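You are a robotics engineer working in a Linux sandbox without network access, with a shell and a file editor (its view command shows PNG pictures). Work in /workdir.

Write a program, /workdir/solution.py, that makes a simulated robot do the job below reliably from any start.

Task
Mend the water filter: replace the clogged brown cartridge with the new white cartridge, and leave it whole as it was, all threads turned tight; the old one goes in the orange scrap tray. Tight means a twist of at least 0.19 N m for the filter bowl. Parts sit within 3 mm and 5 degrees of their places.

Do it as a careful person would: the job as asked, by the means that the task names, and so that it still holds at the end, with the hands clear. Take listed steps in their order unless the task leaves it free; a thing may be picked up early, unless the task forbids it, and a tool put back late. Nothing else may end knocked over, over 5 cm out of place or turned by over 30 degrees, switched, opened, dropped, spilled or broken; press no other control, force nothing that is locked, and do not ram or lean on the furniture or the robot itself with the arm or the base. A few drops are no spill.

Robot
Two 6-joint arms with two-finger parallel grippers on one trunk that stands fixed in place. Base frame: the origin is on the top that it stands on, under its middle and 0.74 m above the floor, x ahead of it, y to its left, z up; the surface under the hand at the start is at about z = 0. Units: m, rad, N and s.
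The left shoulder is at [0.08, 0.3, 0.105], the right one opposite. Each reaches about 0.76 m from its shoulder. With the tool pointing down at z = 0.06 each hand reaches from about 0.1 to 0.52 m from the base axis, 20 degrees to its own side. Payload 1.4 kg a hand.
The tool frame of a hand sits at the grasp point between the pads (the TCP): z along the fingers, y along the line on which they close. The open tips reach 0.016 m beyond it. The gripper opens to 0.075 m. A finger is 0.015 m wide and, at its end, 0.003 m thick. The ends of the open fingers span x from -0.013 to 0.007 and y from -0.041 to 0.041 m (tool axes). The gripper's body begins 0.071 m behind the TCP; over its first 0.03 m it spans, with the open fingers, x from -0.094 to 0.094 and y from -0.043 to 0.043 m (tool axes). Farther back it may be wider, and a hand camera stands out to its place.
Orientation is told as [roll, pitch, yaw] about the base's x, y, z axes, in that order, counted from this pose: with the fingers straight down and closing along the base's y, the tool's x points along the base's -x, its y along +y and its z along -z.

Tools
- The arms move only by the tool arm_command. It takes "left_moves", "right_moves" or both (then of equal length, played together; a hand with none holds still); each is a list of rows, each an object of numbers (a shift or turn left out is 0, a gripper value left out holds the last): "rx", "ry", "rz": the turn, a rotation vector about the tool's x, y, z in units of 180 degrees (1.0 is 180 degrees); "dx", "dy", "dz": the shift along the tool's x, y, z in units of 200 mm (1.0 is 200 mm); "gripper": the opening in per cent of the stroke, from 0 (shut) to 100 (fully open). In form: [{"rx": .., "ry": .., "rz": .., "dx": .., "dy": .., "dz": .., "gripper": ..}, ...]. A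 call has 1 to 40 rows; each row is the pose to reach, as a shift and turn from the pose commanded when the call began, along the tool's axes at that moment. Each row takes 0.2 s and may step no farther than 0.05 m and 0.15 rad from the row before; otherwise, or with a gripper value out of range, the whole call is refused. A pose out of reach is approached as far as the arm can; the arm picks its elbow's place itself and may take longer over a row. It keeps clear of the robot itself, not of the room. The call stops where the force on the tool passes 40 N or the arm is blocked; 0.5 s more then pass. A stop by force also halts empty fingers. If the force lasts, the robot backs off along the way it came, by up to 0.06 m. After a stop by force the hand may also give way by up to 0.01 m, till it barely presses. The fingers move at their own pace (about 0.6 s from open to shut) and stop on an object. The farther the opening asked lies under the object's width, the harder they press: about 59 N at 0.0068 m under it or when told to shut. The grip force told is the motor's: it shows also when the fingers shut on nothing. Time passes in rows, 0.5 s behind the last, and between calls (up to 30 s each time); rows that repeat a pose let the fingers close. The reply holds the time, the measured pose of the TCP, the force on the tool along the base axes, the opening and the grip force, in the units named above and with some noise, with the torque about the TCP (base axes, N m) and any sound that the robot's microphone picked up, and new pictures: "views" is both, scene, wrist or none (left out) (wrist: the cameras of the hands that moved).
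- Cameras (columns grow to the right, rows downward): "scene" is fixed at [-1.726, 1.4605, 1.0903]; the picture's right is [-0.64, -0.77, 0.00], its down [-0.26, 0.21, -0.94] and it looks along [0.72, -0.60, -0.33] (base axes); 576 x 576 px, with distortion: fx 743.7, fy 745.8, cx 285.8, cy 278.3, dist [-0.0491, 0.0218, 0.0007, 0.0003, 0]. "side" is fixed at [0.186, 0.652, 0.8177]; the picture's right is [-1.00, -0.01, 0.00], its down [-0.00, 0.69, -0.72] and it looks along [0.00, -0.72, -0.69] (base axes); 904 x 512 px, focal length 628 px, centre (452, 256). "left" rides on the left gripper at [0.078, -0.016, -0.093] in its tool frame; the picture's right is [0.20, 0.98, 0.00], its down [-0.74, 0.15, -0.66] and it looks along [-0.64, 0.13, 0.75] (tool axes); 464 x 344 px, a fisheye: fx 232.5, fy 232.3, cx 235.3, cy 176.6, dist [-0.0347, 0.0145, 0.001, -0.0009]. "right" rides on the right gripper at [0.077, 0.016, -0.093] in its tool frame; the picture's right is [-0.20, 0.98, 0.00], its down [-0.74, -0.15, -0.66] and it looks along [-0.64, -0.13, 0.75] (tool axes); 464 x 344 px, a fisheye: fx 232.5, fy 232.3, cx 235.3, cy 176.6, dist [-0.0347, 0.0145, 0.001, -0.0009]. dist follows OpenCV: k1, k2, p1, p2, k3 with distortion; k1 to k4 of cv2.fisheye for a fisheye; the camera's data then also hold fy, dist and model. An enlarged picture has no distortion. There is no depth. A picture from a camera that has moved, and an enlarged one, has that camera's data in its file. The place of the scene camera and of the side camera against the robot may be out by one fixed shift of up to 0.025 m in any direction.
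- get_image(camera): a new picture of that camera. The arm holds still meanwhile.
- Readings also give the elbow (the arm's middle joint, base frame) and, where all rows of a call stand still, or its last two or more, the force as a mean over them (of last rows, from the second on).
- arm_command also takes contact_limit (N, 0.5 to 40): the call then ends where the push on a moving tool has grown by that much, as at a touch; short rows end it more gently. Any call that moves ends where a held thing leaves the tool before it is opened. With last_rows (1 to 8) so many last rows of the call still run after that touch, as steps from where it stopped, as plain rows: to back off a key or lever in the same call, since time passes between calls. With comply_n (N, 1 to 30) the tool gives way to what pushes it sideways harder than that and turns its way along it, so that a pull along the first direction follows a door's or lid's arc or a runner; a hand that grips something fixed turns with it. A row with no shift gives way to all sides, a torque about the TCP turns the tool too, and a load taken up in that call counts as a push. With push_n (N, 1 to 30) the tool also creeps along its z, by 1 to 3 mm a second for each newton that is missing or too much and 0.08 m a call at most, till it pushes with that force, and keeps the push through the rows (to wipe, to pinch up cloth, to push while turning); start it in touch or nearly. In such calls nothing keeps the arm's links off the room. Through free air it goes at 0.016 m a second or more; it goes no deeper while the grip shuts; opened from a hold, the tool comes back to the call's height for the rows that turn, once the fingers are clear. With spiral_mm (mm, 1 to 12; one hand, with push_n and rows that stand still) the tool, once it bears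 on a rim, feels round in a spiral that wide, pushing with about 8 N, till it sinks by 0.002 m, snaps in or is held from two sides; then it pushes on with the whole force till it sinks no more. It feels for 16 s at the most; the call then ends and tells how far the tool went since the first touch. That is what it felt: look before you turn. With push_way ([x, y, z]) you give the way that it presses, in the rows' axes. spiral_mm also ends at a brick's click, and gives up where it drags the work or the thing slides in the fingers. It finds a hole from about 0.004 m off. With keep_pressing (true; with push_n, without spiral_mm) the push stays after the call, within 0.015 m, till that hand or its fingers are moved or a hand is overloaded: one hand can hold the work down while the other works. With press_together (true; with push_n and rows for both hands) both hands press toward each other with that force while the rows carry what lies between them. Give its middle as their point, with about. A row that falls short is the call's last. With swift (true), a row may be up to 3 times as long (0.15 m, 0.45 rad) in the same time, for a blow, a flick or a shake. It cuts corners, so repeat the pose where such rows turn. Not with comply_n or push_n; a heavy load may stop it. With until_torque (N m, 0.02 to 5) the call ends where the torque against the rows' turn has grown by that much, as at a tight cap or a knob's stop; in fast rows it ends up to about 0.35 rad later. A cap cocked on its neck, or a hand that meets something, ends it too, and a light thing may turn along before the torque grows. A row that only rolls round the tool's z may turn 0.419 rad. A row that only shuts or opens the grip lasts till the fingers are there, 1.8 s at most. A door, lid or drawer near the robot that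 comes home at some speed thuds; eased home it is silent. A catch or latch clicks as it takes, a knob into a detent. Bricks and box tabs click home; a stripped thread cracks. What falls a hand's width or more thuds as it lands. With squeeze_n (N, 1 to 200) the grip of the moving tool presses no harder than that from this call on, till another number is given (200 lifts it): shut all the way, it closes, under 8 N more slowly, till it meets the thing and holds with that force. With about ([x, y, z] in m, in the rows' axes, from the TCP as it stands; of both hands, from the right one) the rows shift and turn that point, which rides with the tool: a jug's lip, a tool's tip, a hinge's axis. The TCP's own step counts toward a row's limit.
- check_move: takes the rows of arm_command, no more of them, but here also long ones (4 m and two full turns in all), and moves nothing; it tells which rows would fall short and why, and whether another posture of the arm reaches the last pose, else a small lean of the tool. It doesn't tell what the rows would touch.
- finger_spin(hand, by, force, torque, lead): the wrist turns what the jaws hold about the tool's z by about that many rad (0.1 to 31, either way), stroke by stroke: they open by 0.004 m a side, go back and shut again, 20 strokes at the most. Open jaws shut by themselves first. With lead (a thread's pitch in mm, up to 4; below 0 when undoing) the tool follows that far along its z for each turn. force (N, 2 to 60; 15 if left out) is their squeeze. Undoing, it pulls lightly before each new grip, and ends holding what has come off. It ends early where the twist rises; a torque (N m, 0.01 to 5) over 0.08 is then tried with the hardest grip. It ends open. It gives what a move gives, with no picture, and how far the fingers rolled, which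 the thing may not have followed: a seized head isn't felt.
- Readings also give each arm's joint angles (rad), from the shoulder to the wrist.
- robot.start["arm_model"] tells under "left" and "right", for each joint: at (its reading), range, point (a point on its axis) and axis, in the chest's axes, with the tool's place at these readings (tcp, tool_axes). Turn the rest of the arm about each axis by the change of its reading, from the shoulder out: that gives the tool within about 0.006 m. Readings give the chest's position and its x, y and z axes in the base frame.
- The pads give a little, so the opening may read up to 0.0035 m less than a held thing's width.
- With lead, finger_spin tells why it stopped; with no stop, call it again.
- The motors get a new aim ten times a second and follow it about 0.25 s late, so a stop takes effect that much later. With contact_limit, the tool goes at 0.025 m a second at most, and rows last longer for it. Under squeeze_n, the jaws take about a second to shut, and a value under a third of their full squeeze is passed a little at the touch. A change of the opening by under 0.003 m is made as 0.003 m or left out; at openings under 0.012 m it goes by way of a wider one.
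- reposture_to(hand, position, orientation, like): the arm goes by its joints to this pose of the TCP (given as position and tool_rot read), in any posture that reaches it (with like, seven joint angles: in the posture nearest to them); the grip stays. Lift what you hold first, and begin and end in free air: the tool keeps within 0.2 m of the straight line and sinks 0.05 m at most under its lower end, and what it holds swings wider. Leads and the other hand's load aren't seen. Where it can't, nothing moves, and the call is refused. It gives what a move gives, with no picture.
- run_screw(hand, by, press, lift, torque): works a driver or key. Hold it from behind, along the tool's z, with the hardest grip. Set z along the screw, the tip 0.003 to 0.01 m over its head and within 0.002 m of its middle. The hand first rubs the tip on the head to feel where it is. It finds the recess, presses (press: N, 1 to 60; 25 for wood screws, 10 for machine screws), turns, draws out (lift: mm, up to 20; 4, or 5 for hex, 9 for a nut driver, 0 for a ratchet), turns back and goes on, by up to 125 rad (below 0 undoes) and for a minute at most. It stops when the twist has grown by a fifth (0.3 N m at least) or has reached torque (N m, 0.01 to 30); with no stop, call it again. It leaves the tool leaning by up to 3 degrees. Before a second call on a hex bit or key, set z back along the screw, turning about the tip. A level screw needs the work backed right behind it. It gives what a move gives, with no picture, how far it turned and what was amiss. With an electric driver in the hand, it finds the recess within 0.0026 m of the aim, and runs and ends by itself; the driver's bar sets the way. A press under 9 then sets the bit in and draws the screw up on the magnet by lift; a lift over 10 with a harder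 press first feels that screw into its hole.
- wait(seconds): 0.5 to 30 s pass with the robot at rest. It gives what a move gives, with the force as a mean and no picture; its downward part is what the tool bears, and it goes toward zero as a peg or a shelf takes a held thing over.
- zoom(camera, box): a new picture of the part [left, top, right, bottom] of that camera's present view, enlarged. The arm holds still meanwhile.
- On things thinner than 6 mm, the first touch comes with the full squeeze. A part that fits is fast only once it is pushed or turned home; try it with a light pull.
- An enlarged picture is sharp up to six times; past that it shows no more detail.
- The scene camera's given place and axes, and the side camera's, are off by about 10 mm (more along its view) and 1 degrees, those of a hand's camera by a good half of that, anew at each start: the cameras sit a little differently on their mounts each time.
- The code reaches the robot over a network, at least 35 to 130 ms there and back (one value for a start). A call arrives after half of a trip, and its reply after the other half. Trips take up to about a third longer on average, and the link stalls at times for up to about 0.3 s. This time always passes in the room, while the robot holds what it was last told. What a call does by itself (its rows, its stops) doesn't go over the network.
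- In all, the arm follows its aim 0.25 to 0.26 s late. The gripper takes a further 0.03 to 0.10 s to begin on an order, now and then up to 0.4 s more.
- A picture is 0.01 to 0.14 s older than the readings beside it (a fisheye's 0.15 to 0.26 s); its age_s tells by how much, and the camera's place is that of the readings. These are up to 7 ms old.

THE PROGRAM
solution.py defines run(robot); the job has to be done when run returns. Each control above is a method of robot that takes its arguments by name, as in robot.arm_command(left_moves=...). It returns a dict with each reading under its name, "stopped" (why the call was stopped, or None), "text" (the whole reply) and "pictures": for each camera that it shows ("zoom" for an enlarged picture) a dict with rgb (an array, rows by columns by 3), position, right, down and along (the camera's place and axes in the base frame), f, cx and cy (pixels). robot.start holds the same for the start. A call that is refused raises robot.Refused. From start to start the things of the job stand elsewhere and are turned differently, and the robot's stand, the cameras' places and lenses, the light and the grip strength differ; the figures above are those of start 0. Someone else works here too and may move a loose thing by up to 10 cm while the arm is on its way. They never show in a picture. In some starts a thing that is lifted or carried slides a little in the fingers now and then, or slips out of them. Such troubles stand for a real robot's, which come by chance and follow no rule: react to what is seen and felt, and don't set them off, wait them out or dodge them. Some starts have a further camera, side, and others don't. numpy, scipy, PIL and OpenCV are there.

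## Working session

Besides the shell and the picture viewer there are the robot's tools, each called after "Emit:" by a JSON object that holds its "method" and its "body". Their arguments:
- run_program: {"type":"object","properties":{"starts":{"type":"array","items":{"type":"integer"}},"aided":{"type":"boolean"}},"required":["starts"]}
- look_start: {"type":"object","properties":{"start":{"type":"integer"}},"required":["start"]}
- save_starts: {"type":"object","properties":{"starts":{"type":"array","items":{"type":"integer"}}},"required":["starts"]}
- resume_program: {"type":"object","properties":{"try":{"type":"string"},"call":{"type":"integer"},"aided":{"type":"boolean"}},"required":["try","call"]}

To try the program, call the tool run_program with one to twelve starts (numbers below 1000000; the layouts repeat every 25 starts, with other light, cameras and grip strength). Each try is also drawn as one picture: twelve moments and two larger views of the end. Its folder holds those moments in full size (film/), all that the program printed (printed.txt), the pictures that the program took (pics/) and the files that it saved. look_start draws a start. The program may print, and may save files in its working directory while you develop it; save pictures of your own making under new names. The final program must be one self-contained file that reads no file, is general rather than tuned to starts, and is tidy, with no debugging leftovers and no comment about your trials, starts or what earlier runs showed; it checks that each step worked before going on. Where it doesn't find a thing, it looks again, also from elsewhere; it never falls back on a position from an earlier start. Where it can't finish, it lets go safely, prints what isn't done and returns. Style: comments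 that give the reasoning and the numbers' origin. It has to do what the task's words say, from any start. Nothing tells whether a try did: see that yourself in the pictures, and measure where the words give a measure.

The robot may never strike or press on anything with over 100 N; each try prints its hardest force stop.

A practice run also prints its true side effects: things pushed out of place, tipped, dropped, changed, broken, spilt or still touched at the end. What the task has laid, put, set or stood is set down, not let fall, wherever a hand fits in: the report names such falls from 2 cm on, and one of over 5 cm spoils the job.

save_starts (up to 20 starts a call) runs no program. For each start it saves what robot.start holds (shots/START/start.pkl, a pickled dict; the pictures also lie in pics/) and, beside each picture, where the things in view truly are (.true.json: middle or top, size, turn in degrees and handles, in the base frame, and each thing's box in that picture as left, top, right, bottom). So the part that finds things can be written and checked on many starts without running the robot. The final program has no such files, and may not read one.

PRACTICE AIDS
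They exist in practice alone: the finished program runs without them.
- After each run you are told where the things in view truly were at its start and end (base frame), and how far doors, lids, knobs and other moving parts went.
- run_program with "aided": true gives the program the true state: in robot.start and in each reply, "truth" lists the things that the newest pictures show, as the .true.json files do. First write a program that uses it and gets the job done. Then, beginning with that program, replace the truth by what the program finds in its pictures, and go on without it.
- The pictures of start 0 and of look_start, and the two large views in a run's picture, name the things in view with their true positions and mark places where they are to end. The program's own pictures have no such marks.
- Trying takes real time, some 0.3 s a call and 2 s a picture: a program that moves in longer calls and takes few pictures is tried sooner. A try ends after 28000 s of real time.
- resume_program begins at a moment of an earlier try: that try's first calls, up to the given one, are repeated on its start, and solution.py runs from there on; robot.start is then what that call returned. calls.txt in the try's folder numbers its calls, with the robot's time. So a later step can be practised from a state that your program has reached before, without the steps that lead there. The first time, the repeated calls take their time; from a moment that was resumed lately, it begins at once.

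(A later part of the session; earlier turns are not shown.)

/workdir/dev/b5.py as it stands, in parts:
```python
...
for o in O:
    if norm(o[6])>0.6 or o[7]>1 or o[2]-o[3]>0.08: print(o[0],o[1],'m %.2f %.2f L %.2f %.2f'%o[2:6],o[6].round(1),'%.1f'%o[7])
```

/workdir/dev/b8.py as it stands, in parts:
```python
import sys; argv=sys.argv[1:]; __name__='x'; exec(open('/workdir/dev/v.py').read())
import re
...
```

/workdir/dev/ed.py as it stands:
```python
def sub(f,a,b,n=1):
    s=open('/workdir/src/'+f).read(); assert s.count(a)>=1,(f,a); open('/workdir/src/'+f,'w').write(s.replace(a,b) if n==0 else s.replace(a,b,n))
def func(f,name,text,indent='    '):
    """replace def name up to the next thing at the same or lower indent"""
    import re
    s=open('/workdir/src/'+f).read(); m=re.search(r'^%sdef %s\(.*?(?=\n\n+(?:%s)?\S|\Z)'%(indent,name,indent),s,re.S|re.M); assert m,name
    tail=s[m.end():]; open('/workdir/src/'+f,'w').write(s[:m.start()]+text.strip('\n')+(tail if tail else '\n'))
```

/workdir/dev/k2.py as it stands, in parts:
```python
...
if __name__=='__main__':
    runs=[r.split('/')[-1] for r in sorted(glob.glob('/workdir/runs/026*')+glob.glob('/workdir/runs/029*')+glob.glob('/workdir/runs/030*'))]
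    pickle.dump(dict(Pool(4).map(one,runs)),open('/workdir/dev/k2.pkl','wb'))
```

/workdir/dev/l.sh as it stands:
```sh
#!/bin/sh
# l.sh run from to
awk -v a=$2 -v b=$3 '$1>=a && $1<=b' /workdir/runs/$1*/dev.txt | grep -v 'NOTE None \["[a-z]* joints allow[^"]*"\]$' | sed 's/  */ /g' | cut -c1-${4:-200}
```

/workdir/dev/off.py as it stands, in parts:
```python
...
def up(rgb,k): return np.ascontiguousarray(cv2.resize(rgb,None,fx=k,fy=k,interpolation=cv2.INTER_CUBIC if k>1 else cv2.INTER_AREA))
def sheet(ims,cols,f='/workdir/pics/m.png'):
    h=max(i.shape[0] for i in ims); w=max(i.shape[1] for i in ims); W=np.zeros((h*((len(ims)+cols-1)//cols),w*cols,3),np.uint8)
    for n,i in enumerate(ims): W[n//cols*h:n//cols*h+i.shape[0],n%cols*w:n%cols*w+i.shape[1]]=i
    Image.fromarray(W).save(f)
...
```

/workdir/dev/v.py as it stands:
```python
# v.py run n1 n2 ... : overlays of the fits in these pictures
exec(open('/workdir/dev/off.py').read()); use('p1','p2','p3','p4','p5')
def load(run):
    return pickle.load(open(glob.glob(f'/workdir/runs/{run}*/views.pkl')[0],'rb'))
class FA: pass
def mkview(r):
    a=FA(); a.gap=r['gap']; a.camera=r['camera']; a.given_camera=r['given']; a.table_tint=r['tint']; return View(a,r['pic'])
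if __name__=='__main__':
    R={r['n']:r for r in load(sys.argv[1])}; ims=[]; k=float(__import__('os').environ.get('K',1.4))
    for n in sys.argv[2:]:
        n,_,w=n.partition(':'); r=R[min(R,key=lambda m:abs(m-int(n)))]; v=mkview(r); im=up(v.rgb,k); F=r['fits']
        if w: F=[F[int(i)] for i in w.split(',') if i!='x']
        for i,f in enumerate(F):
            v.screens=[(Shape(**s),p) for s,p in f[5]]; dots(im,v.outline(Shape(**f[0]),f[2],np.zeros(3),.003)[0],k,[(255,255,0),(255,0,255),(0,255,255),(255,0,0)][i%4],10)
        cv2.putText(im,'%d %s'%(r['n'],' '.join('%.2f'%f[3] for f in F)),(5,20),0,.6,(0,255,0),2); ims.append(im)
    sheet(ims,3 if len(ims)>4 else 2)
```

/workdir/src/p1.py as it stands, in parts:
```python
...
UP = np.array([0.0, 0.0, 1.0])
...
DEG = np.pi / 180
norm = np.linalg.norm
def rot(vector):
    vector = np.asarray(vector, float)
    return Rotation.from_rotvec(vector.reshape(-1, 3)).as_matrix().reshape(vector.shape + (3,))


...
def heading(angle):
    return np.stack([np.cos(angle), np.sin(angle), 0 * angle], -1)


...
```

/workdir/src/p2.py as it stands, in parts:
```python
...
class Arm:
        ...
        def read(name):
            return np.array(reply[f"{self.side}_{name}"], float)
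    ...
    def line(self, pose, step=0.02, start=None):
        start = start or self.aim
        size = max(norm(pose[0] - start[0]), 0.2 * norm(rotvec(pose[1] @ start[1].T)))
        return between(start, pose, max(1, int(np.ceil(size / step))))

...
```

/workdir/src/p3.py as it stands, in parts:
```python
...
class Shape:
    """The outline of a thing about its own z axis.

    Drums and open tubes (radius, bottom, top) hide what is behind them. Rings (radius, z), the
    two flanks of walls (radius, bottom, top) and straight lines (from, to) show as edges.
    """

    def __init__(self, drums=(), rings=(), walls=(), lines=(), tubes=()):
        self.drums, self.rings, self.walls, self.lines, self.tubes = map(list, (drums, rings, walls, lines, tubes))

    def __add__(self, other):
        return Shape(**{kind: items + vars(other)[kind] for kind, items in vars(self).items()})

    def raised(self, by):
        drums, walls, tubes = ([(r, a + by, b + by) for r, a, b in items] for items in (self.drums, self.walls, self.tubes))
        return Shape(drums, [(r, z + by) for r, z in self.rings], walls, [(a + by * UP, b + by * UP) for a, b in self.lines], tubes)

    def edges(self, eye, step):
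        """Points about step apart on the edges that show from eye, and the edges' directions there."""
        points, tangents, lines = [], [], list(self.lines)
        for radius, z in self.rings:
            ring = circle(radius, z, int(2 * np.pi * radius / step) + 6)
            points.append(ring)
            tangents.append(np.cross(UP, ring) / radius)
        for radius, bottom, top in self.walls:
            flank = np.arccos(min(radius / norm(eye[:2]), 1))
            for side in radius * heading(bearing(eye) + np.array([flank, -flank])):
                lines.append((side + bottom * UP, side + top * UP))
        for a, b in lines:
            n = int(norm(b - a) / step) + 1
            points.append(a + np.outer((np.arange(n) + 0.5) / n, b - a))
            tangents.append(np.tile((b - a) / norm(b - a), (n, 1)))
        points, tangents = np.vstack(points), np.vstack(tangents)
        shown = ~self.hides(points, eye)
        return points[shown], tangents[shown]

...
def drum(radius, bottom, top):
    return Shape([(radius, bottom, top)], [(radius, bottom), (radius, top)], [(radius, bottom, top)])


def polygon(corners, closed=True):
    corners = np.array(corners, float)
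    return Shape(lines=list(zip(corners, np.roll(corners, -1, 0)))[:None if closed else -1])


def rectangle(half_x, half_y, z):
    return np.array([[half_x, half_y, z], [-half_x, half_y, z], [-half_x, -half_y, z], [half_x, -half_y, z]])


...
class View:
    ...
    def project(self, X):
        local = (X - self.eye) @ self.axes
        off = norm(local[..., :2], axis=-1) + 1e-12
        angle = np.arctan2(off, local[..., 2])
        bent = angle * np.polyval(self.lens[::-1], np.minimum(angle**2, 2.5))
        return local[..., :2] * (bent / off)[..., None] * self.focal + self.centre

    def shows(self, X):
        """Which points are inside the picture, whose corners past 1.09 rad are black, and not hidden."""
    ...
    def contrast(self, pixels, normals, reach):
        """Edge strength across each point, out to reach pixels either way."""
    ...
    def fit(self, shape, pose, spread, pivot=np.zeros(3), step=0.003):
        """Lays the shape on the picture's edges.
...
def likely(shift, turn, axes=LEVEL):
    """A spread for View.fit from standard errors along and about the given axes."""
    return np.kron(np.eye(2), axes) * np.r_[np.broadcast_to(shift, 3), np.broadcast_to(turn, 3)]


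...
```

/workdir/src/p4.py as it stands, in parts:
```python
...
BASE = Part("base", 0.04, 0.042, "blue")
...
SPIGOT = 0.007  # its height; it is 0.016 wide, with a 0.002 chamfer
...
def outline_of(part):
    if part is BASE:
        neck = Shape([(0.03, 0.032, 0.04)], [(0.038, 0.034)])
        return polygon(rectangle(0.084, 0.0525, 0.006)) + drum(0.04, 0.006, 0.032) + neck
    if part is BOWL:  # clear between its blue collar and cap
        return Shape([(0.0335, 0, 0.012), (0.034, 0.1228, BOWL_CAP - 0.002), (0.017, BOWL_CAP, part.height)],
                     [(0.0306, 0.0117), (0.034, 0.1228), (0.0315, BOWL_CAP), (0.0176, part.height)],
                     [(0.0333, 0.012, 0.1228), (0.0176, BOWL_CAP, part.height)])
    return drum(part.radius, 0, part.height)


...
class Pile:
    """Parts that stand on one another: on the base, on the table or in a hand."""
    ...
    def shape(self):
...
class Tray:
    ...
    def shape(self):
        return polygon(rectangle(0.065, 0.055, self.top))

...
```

```bash
cd /workdir && n=$(grep "left the tool" runs/029_start33/dev.txt | head -1 | awk '{print $1}'); sh dev/l.sh 029_start33 $((n-6)) $((n+8)) 260 | head -40; ls runs/029_start33 runs/030_start37 | head -60
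```

```text
 308 416.3 . r n1 g0 200 p [156.2 -12.6 343.9] aim-p [1.8 -1.4 -1.4] [0.3 -0.0 -0.4] F [ 1.1 -0.6 0.5] T [-70.0 -70.0 70.0] gap 50.4 Y-14/73
 309 417.1 . l n1 g0 200 p [161.4 27.2 346.4] aim-p [-1.6 0.1 2.5] [-0.7 -0.9 -0.3] F [-0.5 0. -1. ] T [80.0 50.0 50.0] gap 53.2 Y-14/73
 310 417.1 LOOK r tray(282 -196 14 t0) whit(151 -113 16 t0) resi(354 -375 16 t0) mesh(354 -375 34 t0) carb(354 -376 51 t0) top (354 -376 69 t0) bowl(489 -140 73 t0 y-14) brow(151 4 346 t89) mesh(151 21 347 t89)
 310 417.1 fit 0.61 L0.34 at [157.0 -15.0 341.1] moved [-0.4 -0.5 -0.6] lean [1.6 57.2] <- follow
 311 420.7 . l n15 p [161.2 56.1 352.2] aim-p [-1.4 1.2 -2.9] [0.3 0.3 -0.6] F [-0.4 -2.3 0.3] T [0.0 -10.0 60.0] gap 53.2 Y-14/73
 311 420.7 . r n15 p [156.8 -42.3 345.2] aim-p [0.4 -1.6 -4.1] [-0.5 0.8 0.5] F [-0.9 1.7 0.2] T [60.0 -60.0 -60.0] gap 50.4 Y-14/73
 312 421.9 . l n1 g0 30 p [161.0 56.6 352.1] aim-p [-1.2 0.7 -2.8] [0.2 0.2 -0.5] F [0.1 0. 1.8] T [0.0 10.0 20.0] gap 53.6 Y-14/73
 313 423.2 . r n1 g0 30 p [156.9 -42.4 344.4] aim-p [0.3 -1.5 -3.3] [-0.3 0.7 0.4] F [-0.3 0.9 0.4] T [30.0 -90.0 -50.0] gap 50.5 Y-14/73
 314 425.6 NOTE stopped in row 2 (right hand): the held thing left the tool; the commanded pose is now the measured one ['heard: thud', 'stopped in row 2 (right hand): the held thing left the tool; the commanded pose is now the measured one']
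 314 425.6 . l n2 p [162.2 87.0 352.2] aim-p [0.0 0.0 0.0] [0.0 0.0 0.0] F [0.4 0.3 1.6] T [0.0 10.0 -20.0] gap 53.6 Y-14/73
 314 425.6 . r n2 p [156.1 -72.4 340.3] aim-p [0.0 0.0 0.0] [0.0 0.0 0.0] F [0.2 0.5 0.3] T [-40.0 -10.0 -30.0] gap 7.5 Y-14/73
 315 425.6 LOOK l tray(282 -196 14 t0) whit(151 -113 16 t0) resi(354 -375 16 t0) brow(77 144 16 t0) mesh(354 -375 34 t0) carb(354 -376 51 t0) top (354 -376 69 t0) bowl(489 -140 73 t0 y-14) mesh(150 83 353 t89)
 315 425.6 fit 0.83 L0.21 at [163.4 68.5 354.9] moved [0.1 0.1 -0.1] lean [-0.3 57.3] <- measure_load
 315 425.6 fit 0.86 L0.21 at [163.3 68.9 354.4] moved [0.0 0.5 -0.6] lean [-0.3 57.3] <- measure_load
 316 425.6 LOOK r tray(282 -196 14 t0) whit(151 -113 16 t0) resi(354 -375 16 t0) brow(77 144 16 t0) mesh(354 -375 34 t0) carb(354 -376 51 t0) top (354 -376 69 t0) bowl(489 -140 73 t0 y-14) mesh(150 83 353 t89)
 316 425.6 fit 0.14 L0.19 at [156.9 -75.4 335.8] moved [0.0 -0.0 -0.0] lean [2.5 57.2] <- measure_load
 316 425.6 fit 0.16 L0.19 at [156.8 -70.4 334.5] moved [-0.1 5.0 -1.3] lean [2.4 56.9] <- measure_load
 316 425.6 ! TROUBLE the brown cartridge can't be made out in the hand
 316 425.6 > recover
 316 425.6 STEP ['bas', 'whi', 'bow', 'res+upp+car+str', 'bro'] ['low', None]
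 316 425.6 > stack left white cartridge -1.6626
 318 431.3 . r n24 p [323.2 -450.3 329.8] aim-p [-3.4 0.3 0.2] [-0.5 0.8 -0.0] F [-2.3 1.3 -3.6] T [-30.0 -50.0 0.0] gap 0.0 Y-14/73
 320 436.3 . l n21 p [152.8 -116.1 88.5] aim-p [0.3 1.1 -0.5] [0.6 -0.6 -0.5] F [-1.4 6.3 -2.5] T [-40.0 30.0 10.0] gap 53.6 Y-14/73
 321 436.3 LOOK l tray(282 -196 14 t0) whit(151 -113 16 t0) resi(354 -375 16 t0) brow(77 144 16 t0) mesh(354 -375 34 t0) carb(354 -376 51 t0) top (354 -376 69 t0) bowl(489 -140 73 t0 y-14) mesh(149 -119 76 t1)
 321 436.3 fit 0.79 L0.21 at [154.1 -119.6 70.4] moved [-0.1 -0.3 -0.3] lean [-1.6 0.6] <- measure_load
 321 436.3 fit 0.82 L0.21 at [154.1 -119.9 70.1] moved [-0.1 -0.6 -0.6] lean [-1.6 0.8] <- measure_load
 321 436.3 fit 0.87 L0.19 at [158.4 -111.9 4.4] moved [4.1 5.6 4.4] lean [-1.6 -0.6] <- find
 321 436.3 > centre left white cartridge 0.0700 0.0030
 322 437.6 . l n3 p [155.3 -110.0 92.5] aim-p [3.1 2.1 2.1] [0.2 -0.3 -0.3] F [-0.3 1.3 -1.8] T [-40.0 20.0 30.0] gap 53.6 Y-14/73
runs/029_start33:
calls.txt
dev.txt
film
film.png
pics
printed.txt
solution.py
state_152.pkl
state_185.pkl
state_210.pkl
state_237.pkl
state_263.pkl
state_282.pkl
state_316.pkl
state_356.pkl
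state_41.pkl
state_427.pkl
views.pkl

runs/030_start37:
calls.txt
dev.txt
film
film.png
pics
printed.txt
solution.py
state_164.pkl
state_201.pkl
state_226.pkl
state_243.pkl
state_269.pkl
state_288.pkl
state_319.pkl
state_337.pkl
state_376.pkl
state_395.pkl
state_41.pkl
state_414.pkl
state_437.pkl
state_452.pkl
state_479.pkl
state_494.pkl
state_535.pkl
views.pkl
```

```bash
cd /workdir && sh dev/l.sh 030_start47 446 466 170 | grep -v LOOK | head -50;  sh dev/l.sh 030_start51 550 572 170 | grep -v LOOK | head -50
```

```text
 446 572.9 fit 0.51 L0.29 at [160.5 229.7 47.1] moved [2.8 -0.4 2.5] lean [-3.0 1.1] <- measure_load
 446 572.9 fit 0.84 L0.31 at [162.8 229.7 47.0] moved [5.2 -0.4 2.4] lean [-12.6 1.1] <- measure_load
 446 572.9 fit 0.55 L0.83 at [167.0 227.5 0.3] moved [0.0 1.3 -2.1] lean [-3.5 0.5] <- follow
 446 572.9 OFFSET [-1.9 -1.2 4.8]
 447 574.1 . l n2 p [161.3 228.4 92.4] aim-p [-5.6 3.6 1.4] [0.7 1.2 0.7] F [-0.4 2.6 -1.7] T [-50.0 -20.0 -50.0] gap 54.5 Y-152/73
 448 574.1 fit 0.86 L0.31 at [168.9 227.5 52.7] moved [0.3 -0.3 -0.1] lean [-13.9 1.7] <- measure_load
 448 574.1 fit 0.88 L0.31 at [169.0 227.5 52.7] moved [0.4 -0.3 -0.1] lean [-14.0 1.7] <- measure_load
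 448 574.1 fit 0.60 L0.87 at [167.6 225.9 2.5] moved [0.6 -1.6 2.2] lean [-3.8 0.5] <- follow
 448 574.1 > centre left filter 0.0540 0.0006
 449 576.0 . l n5 p [165.2 227.3 96.5] aim-p [-4.0 -0.4 1.1] [-0.0 0.9 -0.4] F [-1.7 0.3 -3.4] T [0.0 -10.0 10.0] gap 54.5 Y-152/73
 450 576.0 fit 0.88 L0.31 at [165.0 227.0 56.0] moved [-0.1 -0.2 0.0] lean [-3.6 0.9] <- measure_load
 450 576.0 fit 0.89 L0.31 at [164.9 227.0 56.1] moved [-0.2 -0.2 0.1] lean [-3.6 0.9] <- measure_load
 450 576.0 fit 0.46 L0.85 at [165.9 228.3 1.6] moved [-1.6 2.4 -0.9] lean [-3.4 0.5] <- follow
 451 577.3 . l n2 p [162.9 229.1 95.7] aim-p [-3.1 1.4 0.0] [0.5 0.3 0.2] F [ 0.9 -1.2 0.7] T [-60.0 20.0 20.0] gap 54.5 Y-152/73
 452 577.3 fit 0.84 L0.31 at [162.6 229.0 55.5] moved [0.0 -0.1 -0.0] lean [-3.3 0.6] <- measure_load
 452 577.3 fit 0.84 L0.31 at [162.6 229.0 55.5] moved [0.0 -0.1 -0.0] lean [-3.3 0.6] <- measure_load
 452 577.3 fit 0.42 L0.84 at [166.6 229.0 1.4] moved [0.6 0.7 -0.2] lean [-3.3 0.5] <- follow
 453 578.5 . l n2 p [164.0 230.4 95.2] aim-p [-1.0 0.7 0.5] [0.2 0.2 0.1] F [-1.4 0.8 -1.5] T [-80.0 -10.0 30.0] gap 54.5 Y-152/73
 454 578.5 fit 0.86 L0.31 at [164.0 231.0 54.9] moved [0.0 -0.1 0.0] lean [-3.3 0.2] <- measure_load
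 454 578.5 fit 0.84 L0.31 at [163.9 231.0 54.9] moved [0.0 -0.0 0.0] lean [-3.3 0.1] <- measure_load
 454 578.5 fit 0.47 L0.83 at [167.2 229.4 1.8] moved [0.6 0.4 0.3] lean [-3.3 0.6] <- follow
 455 579.8 . l n2 p [164.5 230.4 95.8] aim-p [-1.6 -0.9 1.1] [-0.6 0.3 -0.1] F [-0.8 -0.3 -1. ] T [10.0 -70.0 30.0] gap 54.5 Y-152/73
 456 579.8 fit 0.83 L0.31 at [164.4 230.4 55.6] moved [-0.0 0.0 0.0] lean [-3.4 0.4] <- measure_load
 456 579.8 fit 0.83 L0.31 at [164.5 230.4 55.6] moved [0.0 0.0 0.0] lean [-3.4 0.4] <- measure_load
 456 579.8 fit 0.46 L0.84 at [166.9 228.2 1.5] moved [-0.3 -1.1 -0.3] lean [-3.4 0.7] <- follow
 457 581.1 . l n2 p [163.2 228.7 95.5] aim-p [-1.7 -1.8 0.3] [-0.8 0.4 0.8] F [2.1 0.4 1.8] T [60.0 30.0 -20.0] gap 54.5 Y-152/73
 458 581.1 fit 0.85 L0.31 at [163.1 228.9 55.2] moved [0.0 -0.0 -0.0] lean [-3.4 0.5] <- measure_load
 458 581.1 fit 0.83 L0.31 at [163.1 228.9 55.2] moved [-0.0 -0.0 -0.0] lean [-3.3 0.5] <- measure_load
 458 581.1 fit 0.45 L0.84 at [166.5 227.7 1.5] moved [-0.4 -0.6 -0.0] lean [-3.4 0.7] <- follow
 459 582.4 . l n2 p [163.5 228.6 95.7] aim-p [-1.0 -2.3 0.7] [-0.5 0.0 0.4] F [-0.8 -0.5 -1.5] T [60.0 -30.0 -40.0] gap 54.5 Y-152/73
 460 582.4 fit 0.84 L0.31 at [163.1 228.5 55.4] moved [-0.0 -0.0 0.0] lean [-3.1 0.9] <- measure_load
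 460 582.4 fit 0.84 L0.31 at [163.1 228.5 55.3] moved [-0.0 -0.0 -0.0] lean [-3.1 0.9] <- measure_load
 460 582.4 fit 0.59 L0.82 at [168.9 228.1 1.2] moved [2.5 0.4 -0.3] lean [-2.4 0.2] <- follow
 461 583.6 . l n2 p [168.2 227.0 94.0] aim-p [1.5 1.2 1.4] [0.1 -0.1 -0.1] F [-0.9 2. -2.5] T [-20.0 40.0 30.0] gap 54.5 Y-152/73
 462 583.6 fit 0.82 L0.31 at [167.5 227.6 53.7] moved [-0.0 0.0 0.0] lean [-2.7 0.2] <- measure_load
 462 583.6 fit 0.84 L0.31 at [167.5 227.6 53.7] moved [0.0 -0.0 0.0] lean [-2.8 0.2] <- measure_load
 462 583.6 fit 0.57 L0.84 at [168.8 228.2 0.7] moved [-0.1 0.1 -0.5] lean [-2.2 -0.1] <- follow
 463 584.9 . l n2 p [169.6 226.8 95.3] aim-p [-3.0 1.4 0.3] [0.1 0.7 0.0] F [-1.8 1.1 -3.2] T [-50.0 -20.0 -20.0] gap 54.5 Y-152/73
 464 584.9 fit 0.85 L0.31 at [168.6 227.5 55.1] moved [0.0 -0.0 -0.0] lean [-2.4 0.1] <- measure_load
 464 584.9 fit 0.87 L0.31 at [168.6 227.5 55.1] moved [0.0 -0.1 -0.0] lean [-2.3 0.1] <- measure_load
 464 584.9 fit 0.59 L0.85 at [168.1 228.7 0.8] moved [-0.7 0.5 0.1] lean [-2.1 -0.2] <- follow
 464 584.9 ! TROUBLE the left hand stays 0.0027 m off its place at the filter
 464 584.9 ! TROUBLE the left hand stays 0.0027 m off its place at the filter
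 464 584.9 > recover
 465 586.7 . l n5 p [162.2 230.5 129.0] aim-p [-1.9 1.1 0.8] [0.5 0.5 0.3] F [ 1.4 0.3 -2.5] T [-80.0 -40.0 -20.0] gap 54.5 Y-152/73
 465 586.7 STEP ['bas', 'bow', 'res+upp+car+str'] ['whi+low', None]
 465 586.7 > stack left filter -0.0054
 550 602.6 . r n4 p [508.1 -176.5 92.9] aim-p [3.7 1.8 2.5] [0.6 -0.7 0.4] F [2.4 0.1 1. ] T [10.0 40.0 -30.0] gap 74.9 Y-135/73
 551 602.6 fit 0.70 L0.46 at [520.2 -173.1 -5.4] moved [0.4 2.6 -0.2] lean [1.6 2.4] <- follow
 552 603.7 . r n2 p [510.3 -172.2 95.3] aim-p [-0.8 2.4 1.1] [0.9 0.3 -0.3] F [-4. -2.1 -1.1] T [-90.0 -60.0 -10.0] gap 74.9 Y-135/73
 553 603.7 fit 0.70 L0.45 at [518.6 -170.7 -4.8] moved [-1.7 2.4 0.7] lean [1.8 2.4] <- follow
 554 604.8 . r n2 p [509.4 -168.4 96.6] aim-p [-3.0 1.0 -0.1] [0.4 1.1 -0.5] F [-2.8 -1.2 -2.6] T [-60.0 -60.0 0.0] gap 74.9 Y-135/73
 555 604.8 fit 0.74 L0.47 at [518.6 -170.4 -4.4] moved [-0.0 0.3 0.4] lean [1.8 2.4] <- follow
 556 606.3 . r n4 p [519.8 -168.1 82.5] aim-p [1.0 -0.6 -2.6] [-0.2 -0.2 -0.6] F [-1.9 -0.5 0.9] T [10.0 80.0 30.0] gap 74.9 Y-135/73
 557 606.3 fit 0.81 L0.45 at [520.7 -173.3 -3.7] moved [2.1 -2.9 0.7] lean [1.2 2.5] <- follow
 558 607.3 . r n2 p [519.5 -171.4 79.1] aim-p [2.4 -1.6 2.8] [-0.4 -1.2 0.1] F [3.5 0.6 0.5] T [60.0 110.0 20.0] gap 74.9 Y-135/73
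 559 607.3 fit 0.72 L0.39 at [520.6 -173.7 -3.5] moved [-0.1 -0.4 0.2] lean [1.4 2.5] <- follow
 560 608.4 . r n2 p [518.8 -170.2 79.5] aim-p [2.7 -1.0 3.3] [-0.3 -1.0 -0.1] F [6.2 1.6 1.2] T [30.0 90.0 -20.0] gap 74.9 Y-135/73
 561 608.4 fit 0.75 L0.39 at [520.1 -172.1 -3.0] moved [-0.4 1.6 0.5] lean [1.2 2.4] <- follow
 562 609.5 . r n2 p [518.4 -169.5 82.1] aim-p [1.9 0.4 1.4] [0.2 -0.8 -0.6] F [6.2 1.1 0.6] T [-10.0 40.0 70.0] gap 74.9 Y-135/73
 563 609.5 fit 0.67 L0.41 at [519.4 -170.8 -3.5] moved [-0.7 1.3 -0.5] lean [2.2 2.7] <- follow
 564 610.5 . r n2 p [519.0 -168.1 82.2] aim-p [-1.8 1.6 -2.4] [0.1 0.9 -0.4] F [-5.3 -2.3 -1.1] T [-30.0 -70.0 20.0] gap 74.9 Y-135/73
 565 610.5 fit 0.75 L0.41 at [518.3 -170.5 -4.2] moved [-1.1 0.3 -0.6] lean [1.7 2.4] <- follow
 566 611.6 . r n2 p [516.8 -167.0 79.5] aim-p [1.0 2.6 1.9] [0.9 -0.8 -0.4] F [5.8 1.7 1.4] T [-110.0 40.0 10.0] gap 74.9 Y-135/73
 567 611.6 fit 0.70 L0.41 at [519.9 -169.5 -3.4] moved [1.6 1.0 0.7] lean [1.8 2.4] <- follow
 568 612.7 . r n2 p [519.3 -167.7 82.0] aim-p [3.0 2.6 2.0] [0.6 -0.6 -0.5] F [-1.1 -0.9 -1.8] T [-30.0 20.0 50.0] gap 74.9 Y-135/73
 569 612.7 fit 0.65 L0.45 at [520.7 -171.5 -3.4] moved [0.7 -2.0 0.0] lean [2.5 2.6] <- follow
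 570 613.8 . r n2 p [522.7 -168.8 84.6] aim-p [-3.1 -0.3 -4.5] [-0.0 1.3 0.3] F [-6.5 -1.6 -1.5] T [-10.0 -50.0 -40.0] gap 74.9 Y-135/73
 571 613.8 fit 0.66 L0.40 at [519.1 -173.5 -4.7] moved [-1.6 -2.0 -1.3] lean [2.5 2.7] <- follow
 571 613.8 ! TROUBLE the right hand stays 0.0062 m off its place at the bowl
 571 613.8 ! TROUBLE the right hand stays 0.0062 m off its place at the bowl
 571 613.8 > recover
 571 613.8 > withdraw right
 572 614.6 . r n1 p [523.0 -169.3 86.1] aim-p [-0.3 -0.0 -1.6] [0.0 0.2 -0.1] F [-0.1 0.6 -0.8] T [10.0 -30.0 0.0] gap 74.9 Y-135/73
```

```bash
cd /workdir && sh dev/l.sh 030_start47 432 445 170 | grep -v "LOOK\|measure_load" | head -40; K=1.5 python3 dev/v.py 030_start47 438:2 444:2 454:2 464:2
```

```text
 432 562.4 fit 0.58 L0.87 at [166.6 225.6 2.2] moved [-1.4 -0.3 -0.3] lean [-3.7 0.6] <- follow
 432 562.4 OFFSET [0.2 3.2 -0.5]
 433 563.9 . l n3 p [163.4 225.8 97.1] aim-p [0.0 1.7 1.6] [0.4 0.1 0.6] F [ 0.8 0.4 -2.8] T [-30.0 -30.0 -60.0] gap 54.1 Y-152/73
 434 563.9 fit 0.59 L0.87 at [166.9 225.8 2.7] moved [0.3 0.2 0.5] lean [-3.7 0.5] <- follow
 434 563.9 > centre left filter 0.0540 0.0006
 435 565.1 . l n2 p [160.8 225.3 98.8] aim-p [-1.2 3.0 -0.6] [0.8 0.3 0.6] F [ 1.5 -0.3 1.4] T [-20.0 20.0 -50.0] gap 54.1 Y-152/73
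 436 565.1 fit 0.61 L0.87 at [167.1 225.4 2.6] moved [0.2 -0.3 -0.1] lean [-3.8 0.5] <- follow
 437 566.4 . l n2 p [161.4 226.3 98.4] aim-p [-0.4 3.0 -0.7] [0.9 0.4 -0.1] F [ 0.6 -0.6 0.6] T [-40.0 -20.0 -20.0] gap 54.1 Y-152/73
 438 566.4 fit 0.59 L0.86 at [169.0 225.8 2.1] moved [1.9 0.3 -0.5] lean [-2.3 0.8] <- follow
 439 567.6 . l n2 p [166.7 227.0 97.5] aim-p [0.8 -1.9 0.8] [-0.4 -0.0 -0.9] F [-1.6 0. -2.6] T [20.0 40.0 20.0] gap 54.1 Y-152/73
 440 567.6 fit 0.55 L0.88 at [166.9 225.8 2.4] moved [-2.1 0.0 0.4] lean [-3.2 1.0] <- follow
 441 568.9 . l n2 p [163.0 227.1 98.2] aim-p [-2.3 2.0 -0.3] [0.6 0.3 0.5] F [2.3 0.2 0.6] T [0.0 20.0 -60.0] gap 54.1 Y-152/73
 442 568.9 fit 0.58 L0.87 at [167.0 226.3 2.7] moved [0.1 0.5 0.3] lean [-3.6 0.9] <- follow
 443 570.2 . l n2 p [161.6 227.5 98.6] aim-p [-2.2 2.6 -0.6] [0.8 0.2 0.3] F [1.9 1.1 1.4] T [-30.0 -20.0 -70.0] gap 54.1 Y-152/73
 444 570.2 fit 0.55 L0.87 at [167.0 226.2 2.4] moved [-0.1 -0.1 -0.3] lean [-3.6 0.8] <- follow
 445 572.9 . l n9 p [156.7 230.2 86.7] aim-p [7.8 -3.6 -2.0] [-0.2 -1.9 0.3] F [-4. -0.2 18.3] T [100.0 180.0 0.0] gap 54.5 Y-152/73
```

View /workdir/pics/m.png

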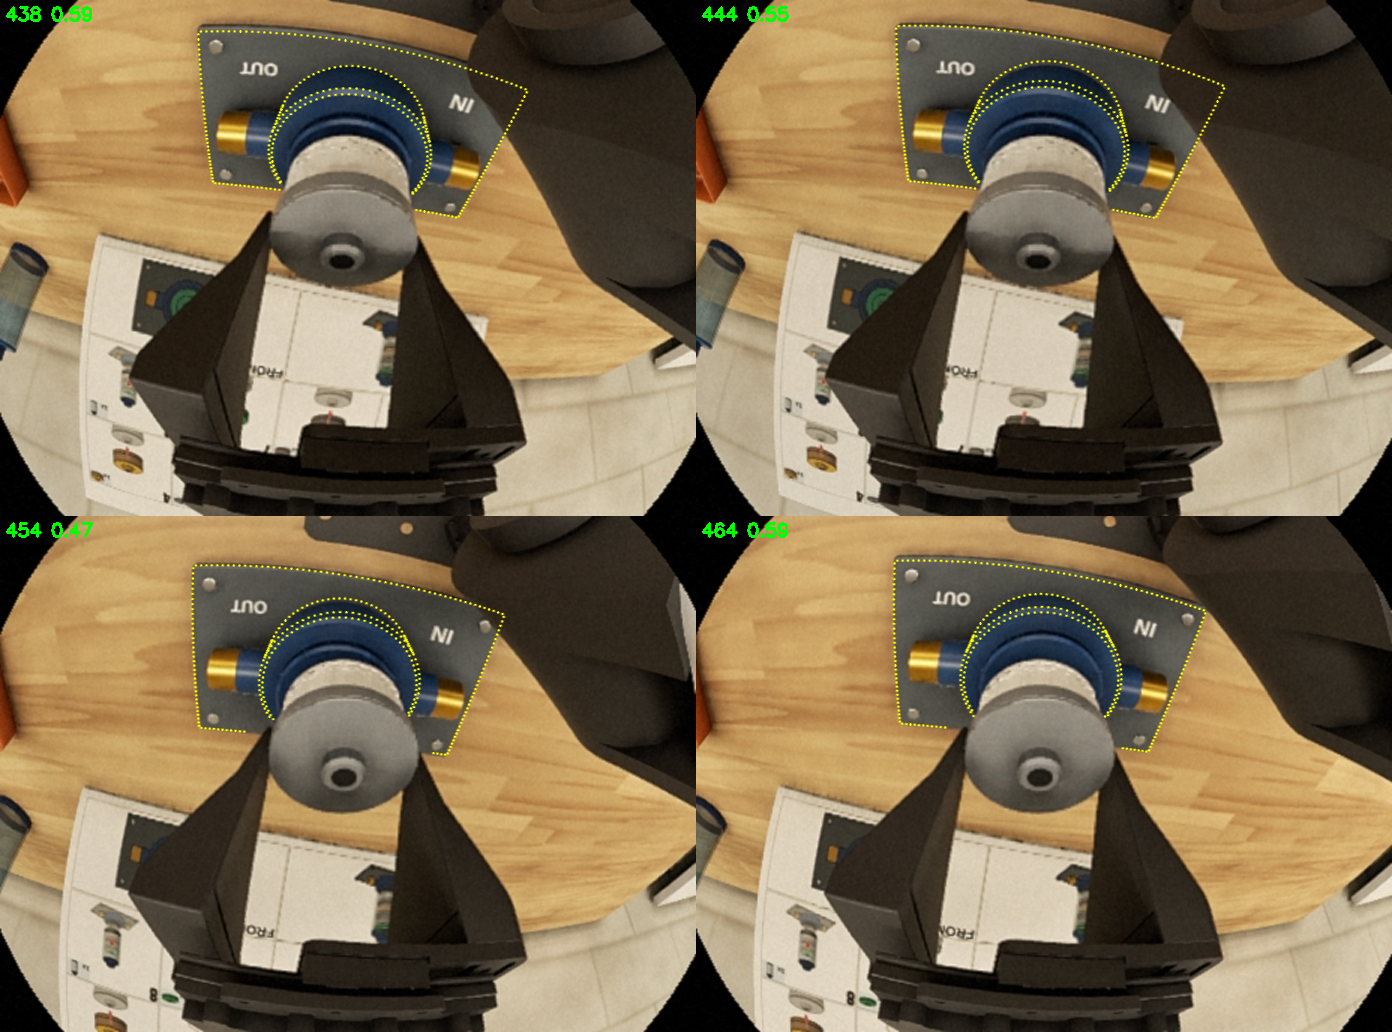

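```bash
cd /workdir && cp -r src src_030 && python3 - <<'E'
exec(open('dev/ed.py').read())
sub('src/p3.py','''    Drums and open tubes (radius, bottom, top) hide what is behind them. Rings (radius, z), the
    two flanks of walls (radius, bottom, top) and straight lines (from, to) show as edges.
    """

    def __init__(self, drums=(), rings=(), walls=(), lines=(), tubes=()):
        self.drums, self.rings, self.walls, self.lines, self.tubes = map(list, (drums, rings, walls, lines, tubes))
''','''    Drums and open tubes (radius, bottom, top) hide what is behind them. Rings (radius, z), the
    two flanks of walls (radius, bottom, top) and straight lines (from, to) show as edges. So do
    the sides (from, to, height) of a plate: by their foot if they face the eye, else by their top.
    """

    def __init__(self, drums=(), rings=(), walls=(), lines=(), tubes=(), sides=()):
        self.drums, self.rings, self.walls = list(drums), list(rings), list(walls)
        self.lines, self.tubes, self.sides = list(lines), list(tubes), list(sides)
''')
sub('src/p3.py','''        return Shape(drums, [(r, z + by) for r, z in self.rings], walls, [(a + by * UP, b + by * UP) for a, b in self.lines], tubes)
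''','''        return Shape(drums, [(r, z + by) for r, z in self.rings], walls, self.lines, tubes, self.sides)
''')
sub('src/p3.py','''        for a, b in lines:
''','''        for a, b, height in self.sides:
            lines.append(np.array([a, b]) + height * UP * (np.cross(b - a, UP) @ (eye - a) < 0))
        for a, b in lines:
''')
sub('src/p4.py','''        return polygon(rectangle(0.084, 0.0525, 0.006)) + drum(0.04, 0.006, 0.032) + neck
''','''        plate = Shape(sides=[(a, b, 0.006) for a, b in polygon(rectangle(0.084, 0.0525, 0)).lines])
        return plate + drum(0.04, 0.006, 0.032) + neck
''')
E
cat > dev/k4.py <<'E'
# profile of the bare base: edge strength over (r,z)
exec(open('/workdir/dev/v.py').read().split("if __name__")[0])
from multiprocessing import Pool
def views(run):
    out=[]
    for r in load(run):
        F=[f for f in r['fits'] if len(f[0]['lines'])==4 and abs(f[0]['lines'][0][0][0]-.084)<1e-6 and f[3]>.4 and len(f[0]['drums'])<=3]
        if F: out.append((r,F[-1]))
    return out
RS=np.arange(.0,.046,.0005); ZS=np.arange(0,.054,.0005)
def one(run):
    cv2.setNumThreads(1); M=np.zeros((len(ZS),len(RS))); N=M.copy(); log=[]
    for r,f in views(run)[::2]:
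        v=mkview(r); v.screens=[(Shape(**s),p) for s,p in f[5]]; P=Pile([BASE])
        s=v.fit(P.shape(),f[2],likely(.003,.02),P.pivot); log.append((run,r['n'],f[3],s.match,(raised(s.pose,.042)[0]-raised(f[2],.042)[0])*1000))
        if s.match<.55: continue
        for i,z in enumerate(ZS[::1]):
            a=np.arange(36)*10*DEG; X=RS[:,None,None]*heading(a)+z*UP; eye=(v.eye-s.pose[0])@s.pose[1]
            near=(heading(a)@eye)/norm(eye[:2])>(0.1 if z<.041 else -2)
            X=X[:,near]; T=np.broadcast_to(heading(a+np.pi/2)[near],X.shape); W=(s.pose[0]+X@s.pose[1].T).reshape(-1,3); T=T.reshape(-1,3)@s.pose[1].T
            sh=v.shows(W); px=v.project(W); al=v.project(W+1e-4*T)-px; nr=al[:,::-1]*[1,-1]/norm(al,axis=1)[:,None]
            e=v.contrast(px,nr,0)[:,0]; e=e/(e+.05)
            M[i]+=(e*sh).reshape(len(RS),-1).sum(1); N[i]+=sh.reshape(len(RS),-1).sum(1)
    return M,N,log
if __name__=='__main__':
    runs=[r.split('/')[-1] for r in sorted(glob.glob('/workdir/runs/030*')) if '41' not in r and '28' not in r]
    res=Pool(2).map(one,runs); M=sum(r[0] for r in res)/(sum(r[1] for r in res)+1)
    for r in res:
        for l in r[2][::2]: print(l[0],l[1],'%.2f %.2f'%l[2:4],np.round(l[4],1))
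    im=cv2.applyColorMap((np.clip((M-.1)/.55,0,1)*255).astype(np.uint8),cv2.COLORMAP_VIRIDIS)[::-1,:,::-1]; im=up(np.ascontiguousarray(im),8)
    for x in range(0,46,5): cv2.putText(im,str(x),(x*16,15),0,.5,(255,255,255)); cv2.line(im,(x*16+4,18),(x*16+4,28),(255,255,255))
    for z in range(0,54,5): y=im.shape[0]-z*16-4; cv2.putText(im,str(z),(0,y),0,.5,(255,255,255)); cv2.line(im,(20,y),(30,y),(255,255,255))
    sheet([im],1)
E
time OMP_NUM_THREADS=1 python3 dev/k4.py
```

```text
030_start35 636 0.55 0.53 [-0.  -0.   0.1]
030_start35 748 0.55 0.58 [ 0.  -0.1  0. ]
030_start36 289 0.56 0.53 [-1.4 -0.1  1.7]
030_start36 397 0.68 0.68 [-0. -0. -0.]
030_start37 287 0.58 0.58 [-0.1 -0.1  0.2]
030_start37 423 0.56 0.56 [-0.   0.  -0.1]
030_start37 431 0.60 0.62 [-0.1 -0.3  0.4]
030_start38 363 0.53 0.55 [-0.1  0.1  0.2]
030_start38 465 0.64 0.63 [-0.1  0.1  0.1]
030_start39 338 0.62 0.61 [-0.  0.  0.]
030_start39 495 0.70 0.70 [-0.  0.  0.]
030_start44 434 0.60 0.61 [-0.  0.  0.]
030_start44 683 0.52 0.52 [-0.1  0.4  0.1]
030_start47 335 0.60 0.48 [-2.9  0.3  0.3]
030_start47 434 0.59 0.61 [ 3.1  0.5 -0.2]
030_start47 442 0.58 0.60 [ 0.  -0.1 -0.1]
030_start47 450 0.46 0.46 [-0.1  0.1  0.1]
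030_start47 458 0.45 0.45 [-0. -0.  0.]
030_start47 468 0.57 0.44 [-2.8  0.4  0.5]
030_start47 476 0.60 0.60 [ 0. -0. -0.]
030_start47 484 0.60 0.58 [0.1 0.2 0. ]
030_start51 256 0.52 0.53 [-0.1 -0.   0.1]
030_start51 465 0.55 0.56 [-0.  -0.1  0. ]
030_start51 473 0.54 0.54 [ 0.1 -0.2 -0.2]
030_start51 481 0.53 0.54 [-0.   0.  -0.1]Traceback (most recent call last):
  File "<stdin>", line 2, in <module>
  File "<string>", line 2, in sub
FileNotFoundError: [Errno 2] No such file or directory: '/workdir/src/src/p3.py'

real	0m11.435s
user	0m18.054s
sys	0m1.016s
```

View /workdir/pics/m.png

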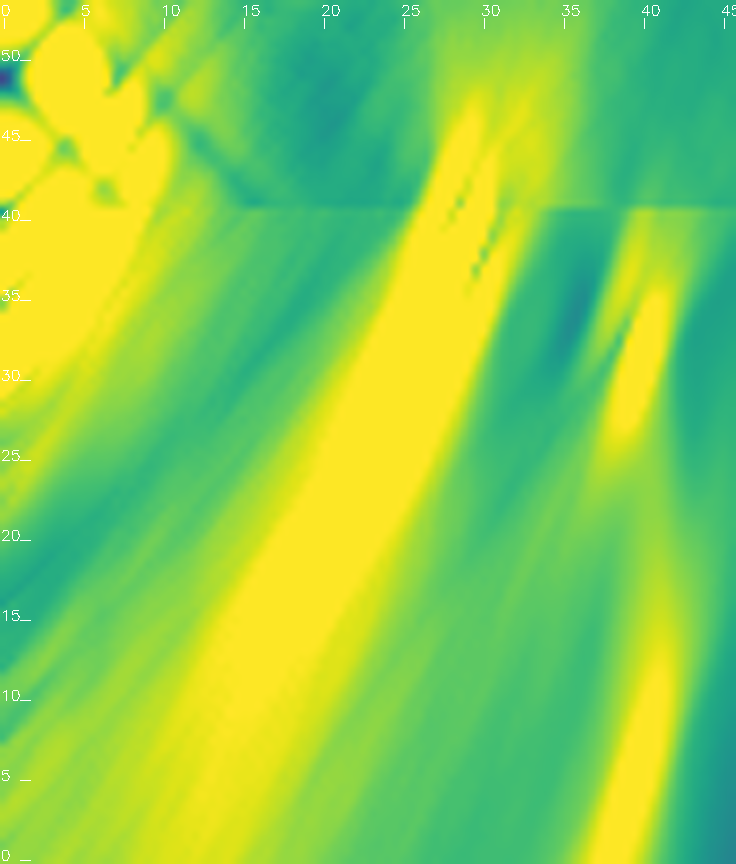

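```bash
cd /workdir && python3 - <<'E'
exec(open('dev/ed.py').read())
sub('p3.py','''    Drums and open tubes (radius, bottom, top) hide what is behind them. Rings (radius, z), the
    two flanks of walls (radius, bottom, top) and straight lines (from, to) show as edges.
    """

    def __init__(self, drums=(), rings=(), walls=(), lines=(), tubes=()):
        self.drums, self.rings, self.walls, self.lines, self.tubes = map(list, (drums, rings, walls, lines, tubes))
''','''    Drums and open tubes (radius, bottom, top) hide what is behind them. Rings (radius, z), the
    two flanks of walls (radius, bottom, top) and straight lines (from, to) show as edges. So do
    the sides (from, to, height) of a plate: by their foot if they face the eye, else by their top.
    """

    def __init__(self, drums=(), rings=(), walls=(), lines=(), tubes=(), sides=()):
        self.drums, self.rings, self.walls = list(drums), list(rings), list(walls)
        self.lines, self.tubes, self.sides = list(lines), list(tubes), list(sides)
''')
sub('p3.py','''        return Shape(drums, [(r, z + by) for r, z in self.rings], walls, [(a + by * UP, b + by * UP) for a, b in self.lines], tubes)
''','''        return Shape(drums, [(r, z + by) for r, z in self.rings], walls, self.lines, tubes, self.sides)
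''')
sub('p3.py','''        for a, b in lines:
''','''        for a, b, height in self.sides:
            lines.append(np.array([a, b]) + height * UP * (np.cross(b - a, UP) @ (eye - a) < 0))
        for a, b in lines:
''')
sub('p4.py','''        return polygon(rectangle(0.084, 0.0525, 0.006)) + drum(0.04, 0.006, 0.032) + neck
''','''        plate = Shape(sides=[(a, b, 0.006) for a, b in polygon(rectangle(0.084, 0.0525, 0)).lines])
        return plate + drum(0.04, 0.006, 0.032) + neck
''')
E
sed -i 's/(M-.1)\/.55/(M-.35)\/.5/' dev/k4.py; time OMP_NUM_THREADS=1 python3 dev/k4.py
```

```text
030_start35 636 0.55 0.53 [-0.   0.   0.1]
030_start35 748 0.55 0.55 [-1.6 -0.1  1.7]
030_start36 289 0.56 0.55 [-0.1 -0.   0. ]
030_start36 397 0.68 0.83 [ 0. -0. -0.]
030_start37 287 0.58 0.58 [-0.1 -0.1  0.2]
030_start37 423 0.56 0.57 [-0.   0.  -0.1]
030_start37 431 0.60 0.64 [ 0. -0. -0.]
030_start38 363 0.53 0.61 [-0.9  0.7  2.6]
030_start38 465 0.64 0.63 [ 0.9 -0.9 -1.4]
030_start39 338 0.62 0.64 [-0.1  0.1  0.1]
030_start39 495 0.70 0.86 [ 0.1 -0.  -0. ]
030_start44 434 0.60 0.62 [-0.1  0.   0.1]
030_start44 683 0.52 0.73 [ 2.9 -0.  -0.5]
030_start47 335 0.60 0.59 [-0. -0. -0.]
030_start47 434 0.59 0.70 [ 2.9  0.6 -0. ]
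030_start47 442 0.58 0.74 [ 2.9 -0.1 -0.1]
030_start47 450 0.46 0.60 [ 2.8 -0.4 -0.4]
030_start47 458 0.45 0.61 [ 2.8 -0.6 -0.3]
030_start47 468 0.57 0.57 [-0.  0.  0.]
030_start47 476 0.60 0.61 [-0. -0. -0.]
030_start47 484 0.60 0.59 [ 3.  -0.3  0.1]
030_start51 256 0.52 0.53 [-0.1 -0.   0.1]
030_start51 465 0.55 0.55 [ 0. -0. -0.]
030_start51 473 0.54 0.57 [-0.1 -0.2  0.2]
030_start51 481 0.53 0.54 [-0.   0.  -0.1]
real	0m15.581s
user	0m23.103s
sys	0m0.507s
```

View /workdir/pics/m.png

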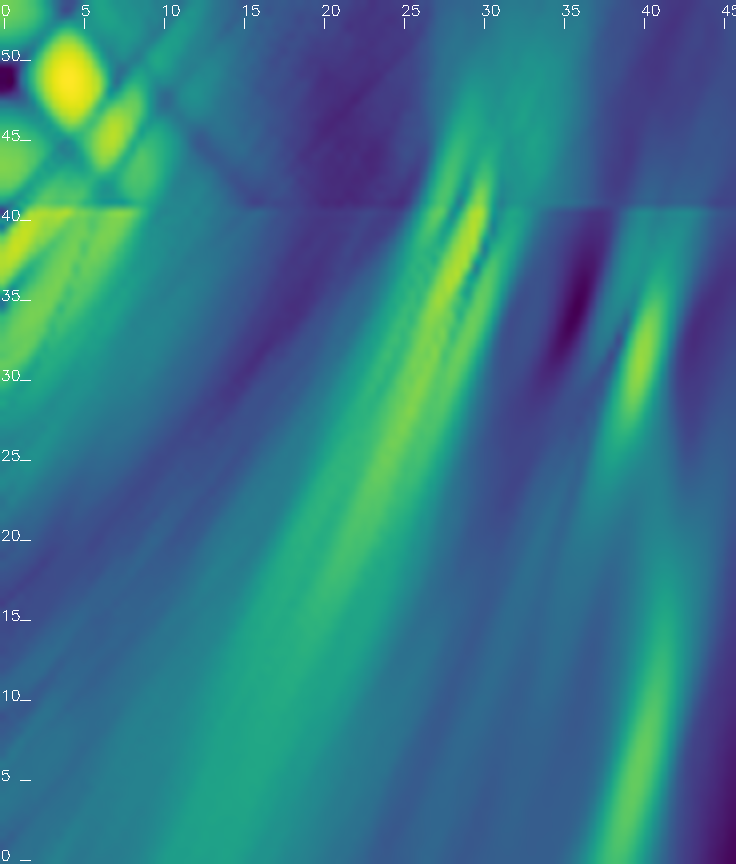

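```bash
cd /workdir && cat > dev/k5.py <<'E'
exec(open('/workdir/dev/k4.py').read().split("RS=np")[0])
plate = Shape(sides=[(a, b, 0.006) for a, b in polygon(rectangle(0.084, 0.0525, 0)).lines]); oldplate=polygon(rectangle(0.084, 0.0525, 0.006))
spig=Shape([(0.008, 0, 0.006)], [(0.004, SPIGOT)], [(0.008, 0, 0.005)]).raised(.042)
core=drum(0.04, 0.006, 0.032)+spig+Shape([(0.029, 0.032, 0.04)])
V={'old':oldplate+core+Shape(rings=[(.038,.034)]),'A':plate+core+Shape(rings=[(.038,.034)]),'B':plate+core,'C':plate+core+Shape(rings=[(.0293,.04)]),'D':plate+core+Shape(rings=[(.0293,.04),(.038,.034)]),
 'E':plate+core+Shape(rings=[(.0293,.04),(.03,.035),(.0275,.042)])}
def one(run):
    cv2.setNumThreads(1); out=[]
    for r,f in views(run)[::3]:
        v=mkview(r); v.screens=[(Shape(**s),p) for s,p in f[5]]; row={}
        for k,sh in V.items():
            rng=np.random.default_rng(1); Ps=[];ms=[]
            for i in range(4):
                s=v.fit(sh,(f[2][0]+rng.normal(size=3)*.0025,rot(rng.normal(size=3)*.01)@f[2][1]),likely(.003,.012),.02*UP); Ps.append(raised(s.pose,.045)[0]); ms.append(s.match)
            row[k]=(np.array(Ps),np.mean(ms))
        out.append((run,r['n'],row))
    return out
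if __name__=='__main__':
    runs=[r.split('/')[-1] for r in sorted(glob.glob('/workdir/runs/030*')+glob.glob('/workdir/runs/029*')) if '41' not in r]
    res=sum(Pool(2).map(one,runs),[]); print(len(res))
    for k in V:
        dev=np.array([norm((row[k][0]-np.median(np.vstack([row[j][0] for j in V if j!='old']),0))[:,:2],axis=1) for _,_,row in res]).ravel()*1000
        print(k,'match %.2f'%np.mean([row[k][1] for _,_,row in res]),'min %.2f'%np.min([row[k][1] for _,_,row in res]),'dev',np.percentile(dev,[50,80,90,97]),'>1mm %.2f'%(dev>1).mean())
E
time OMP_NUM_THREADS=1 python3 dev/k5.py
```

```text
44
old match 0.57 min 0.44 dev [0.2336 2.8356 3.0565 3.1664] >1mm 0.31
A match 0.62 min 0.52 dev [0.1098 0.2422 0.3918 1.8302] >1mm 0.05
B match 0.67 min 0.57 dev [0.0875 0.1747 0.2219 0.5509] >1mm 0.02
C match 0.69 min 0.58 dev [0.0607 0.1077 0.1463 0.2487] >1mm 0.01
D match 0.63 min 0.52 dev [0.0429 0.1005 0.1515 0.2602] >1mm 0.00
E match 0.64 min 0.54 dev [0.0568 0.0953 0.1488 0.3575] >1mm 0.00
real	0m48.574s
user	1m16.825s
sys	0m1.329s
```

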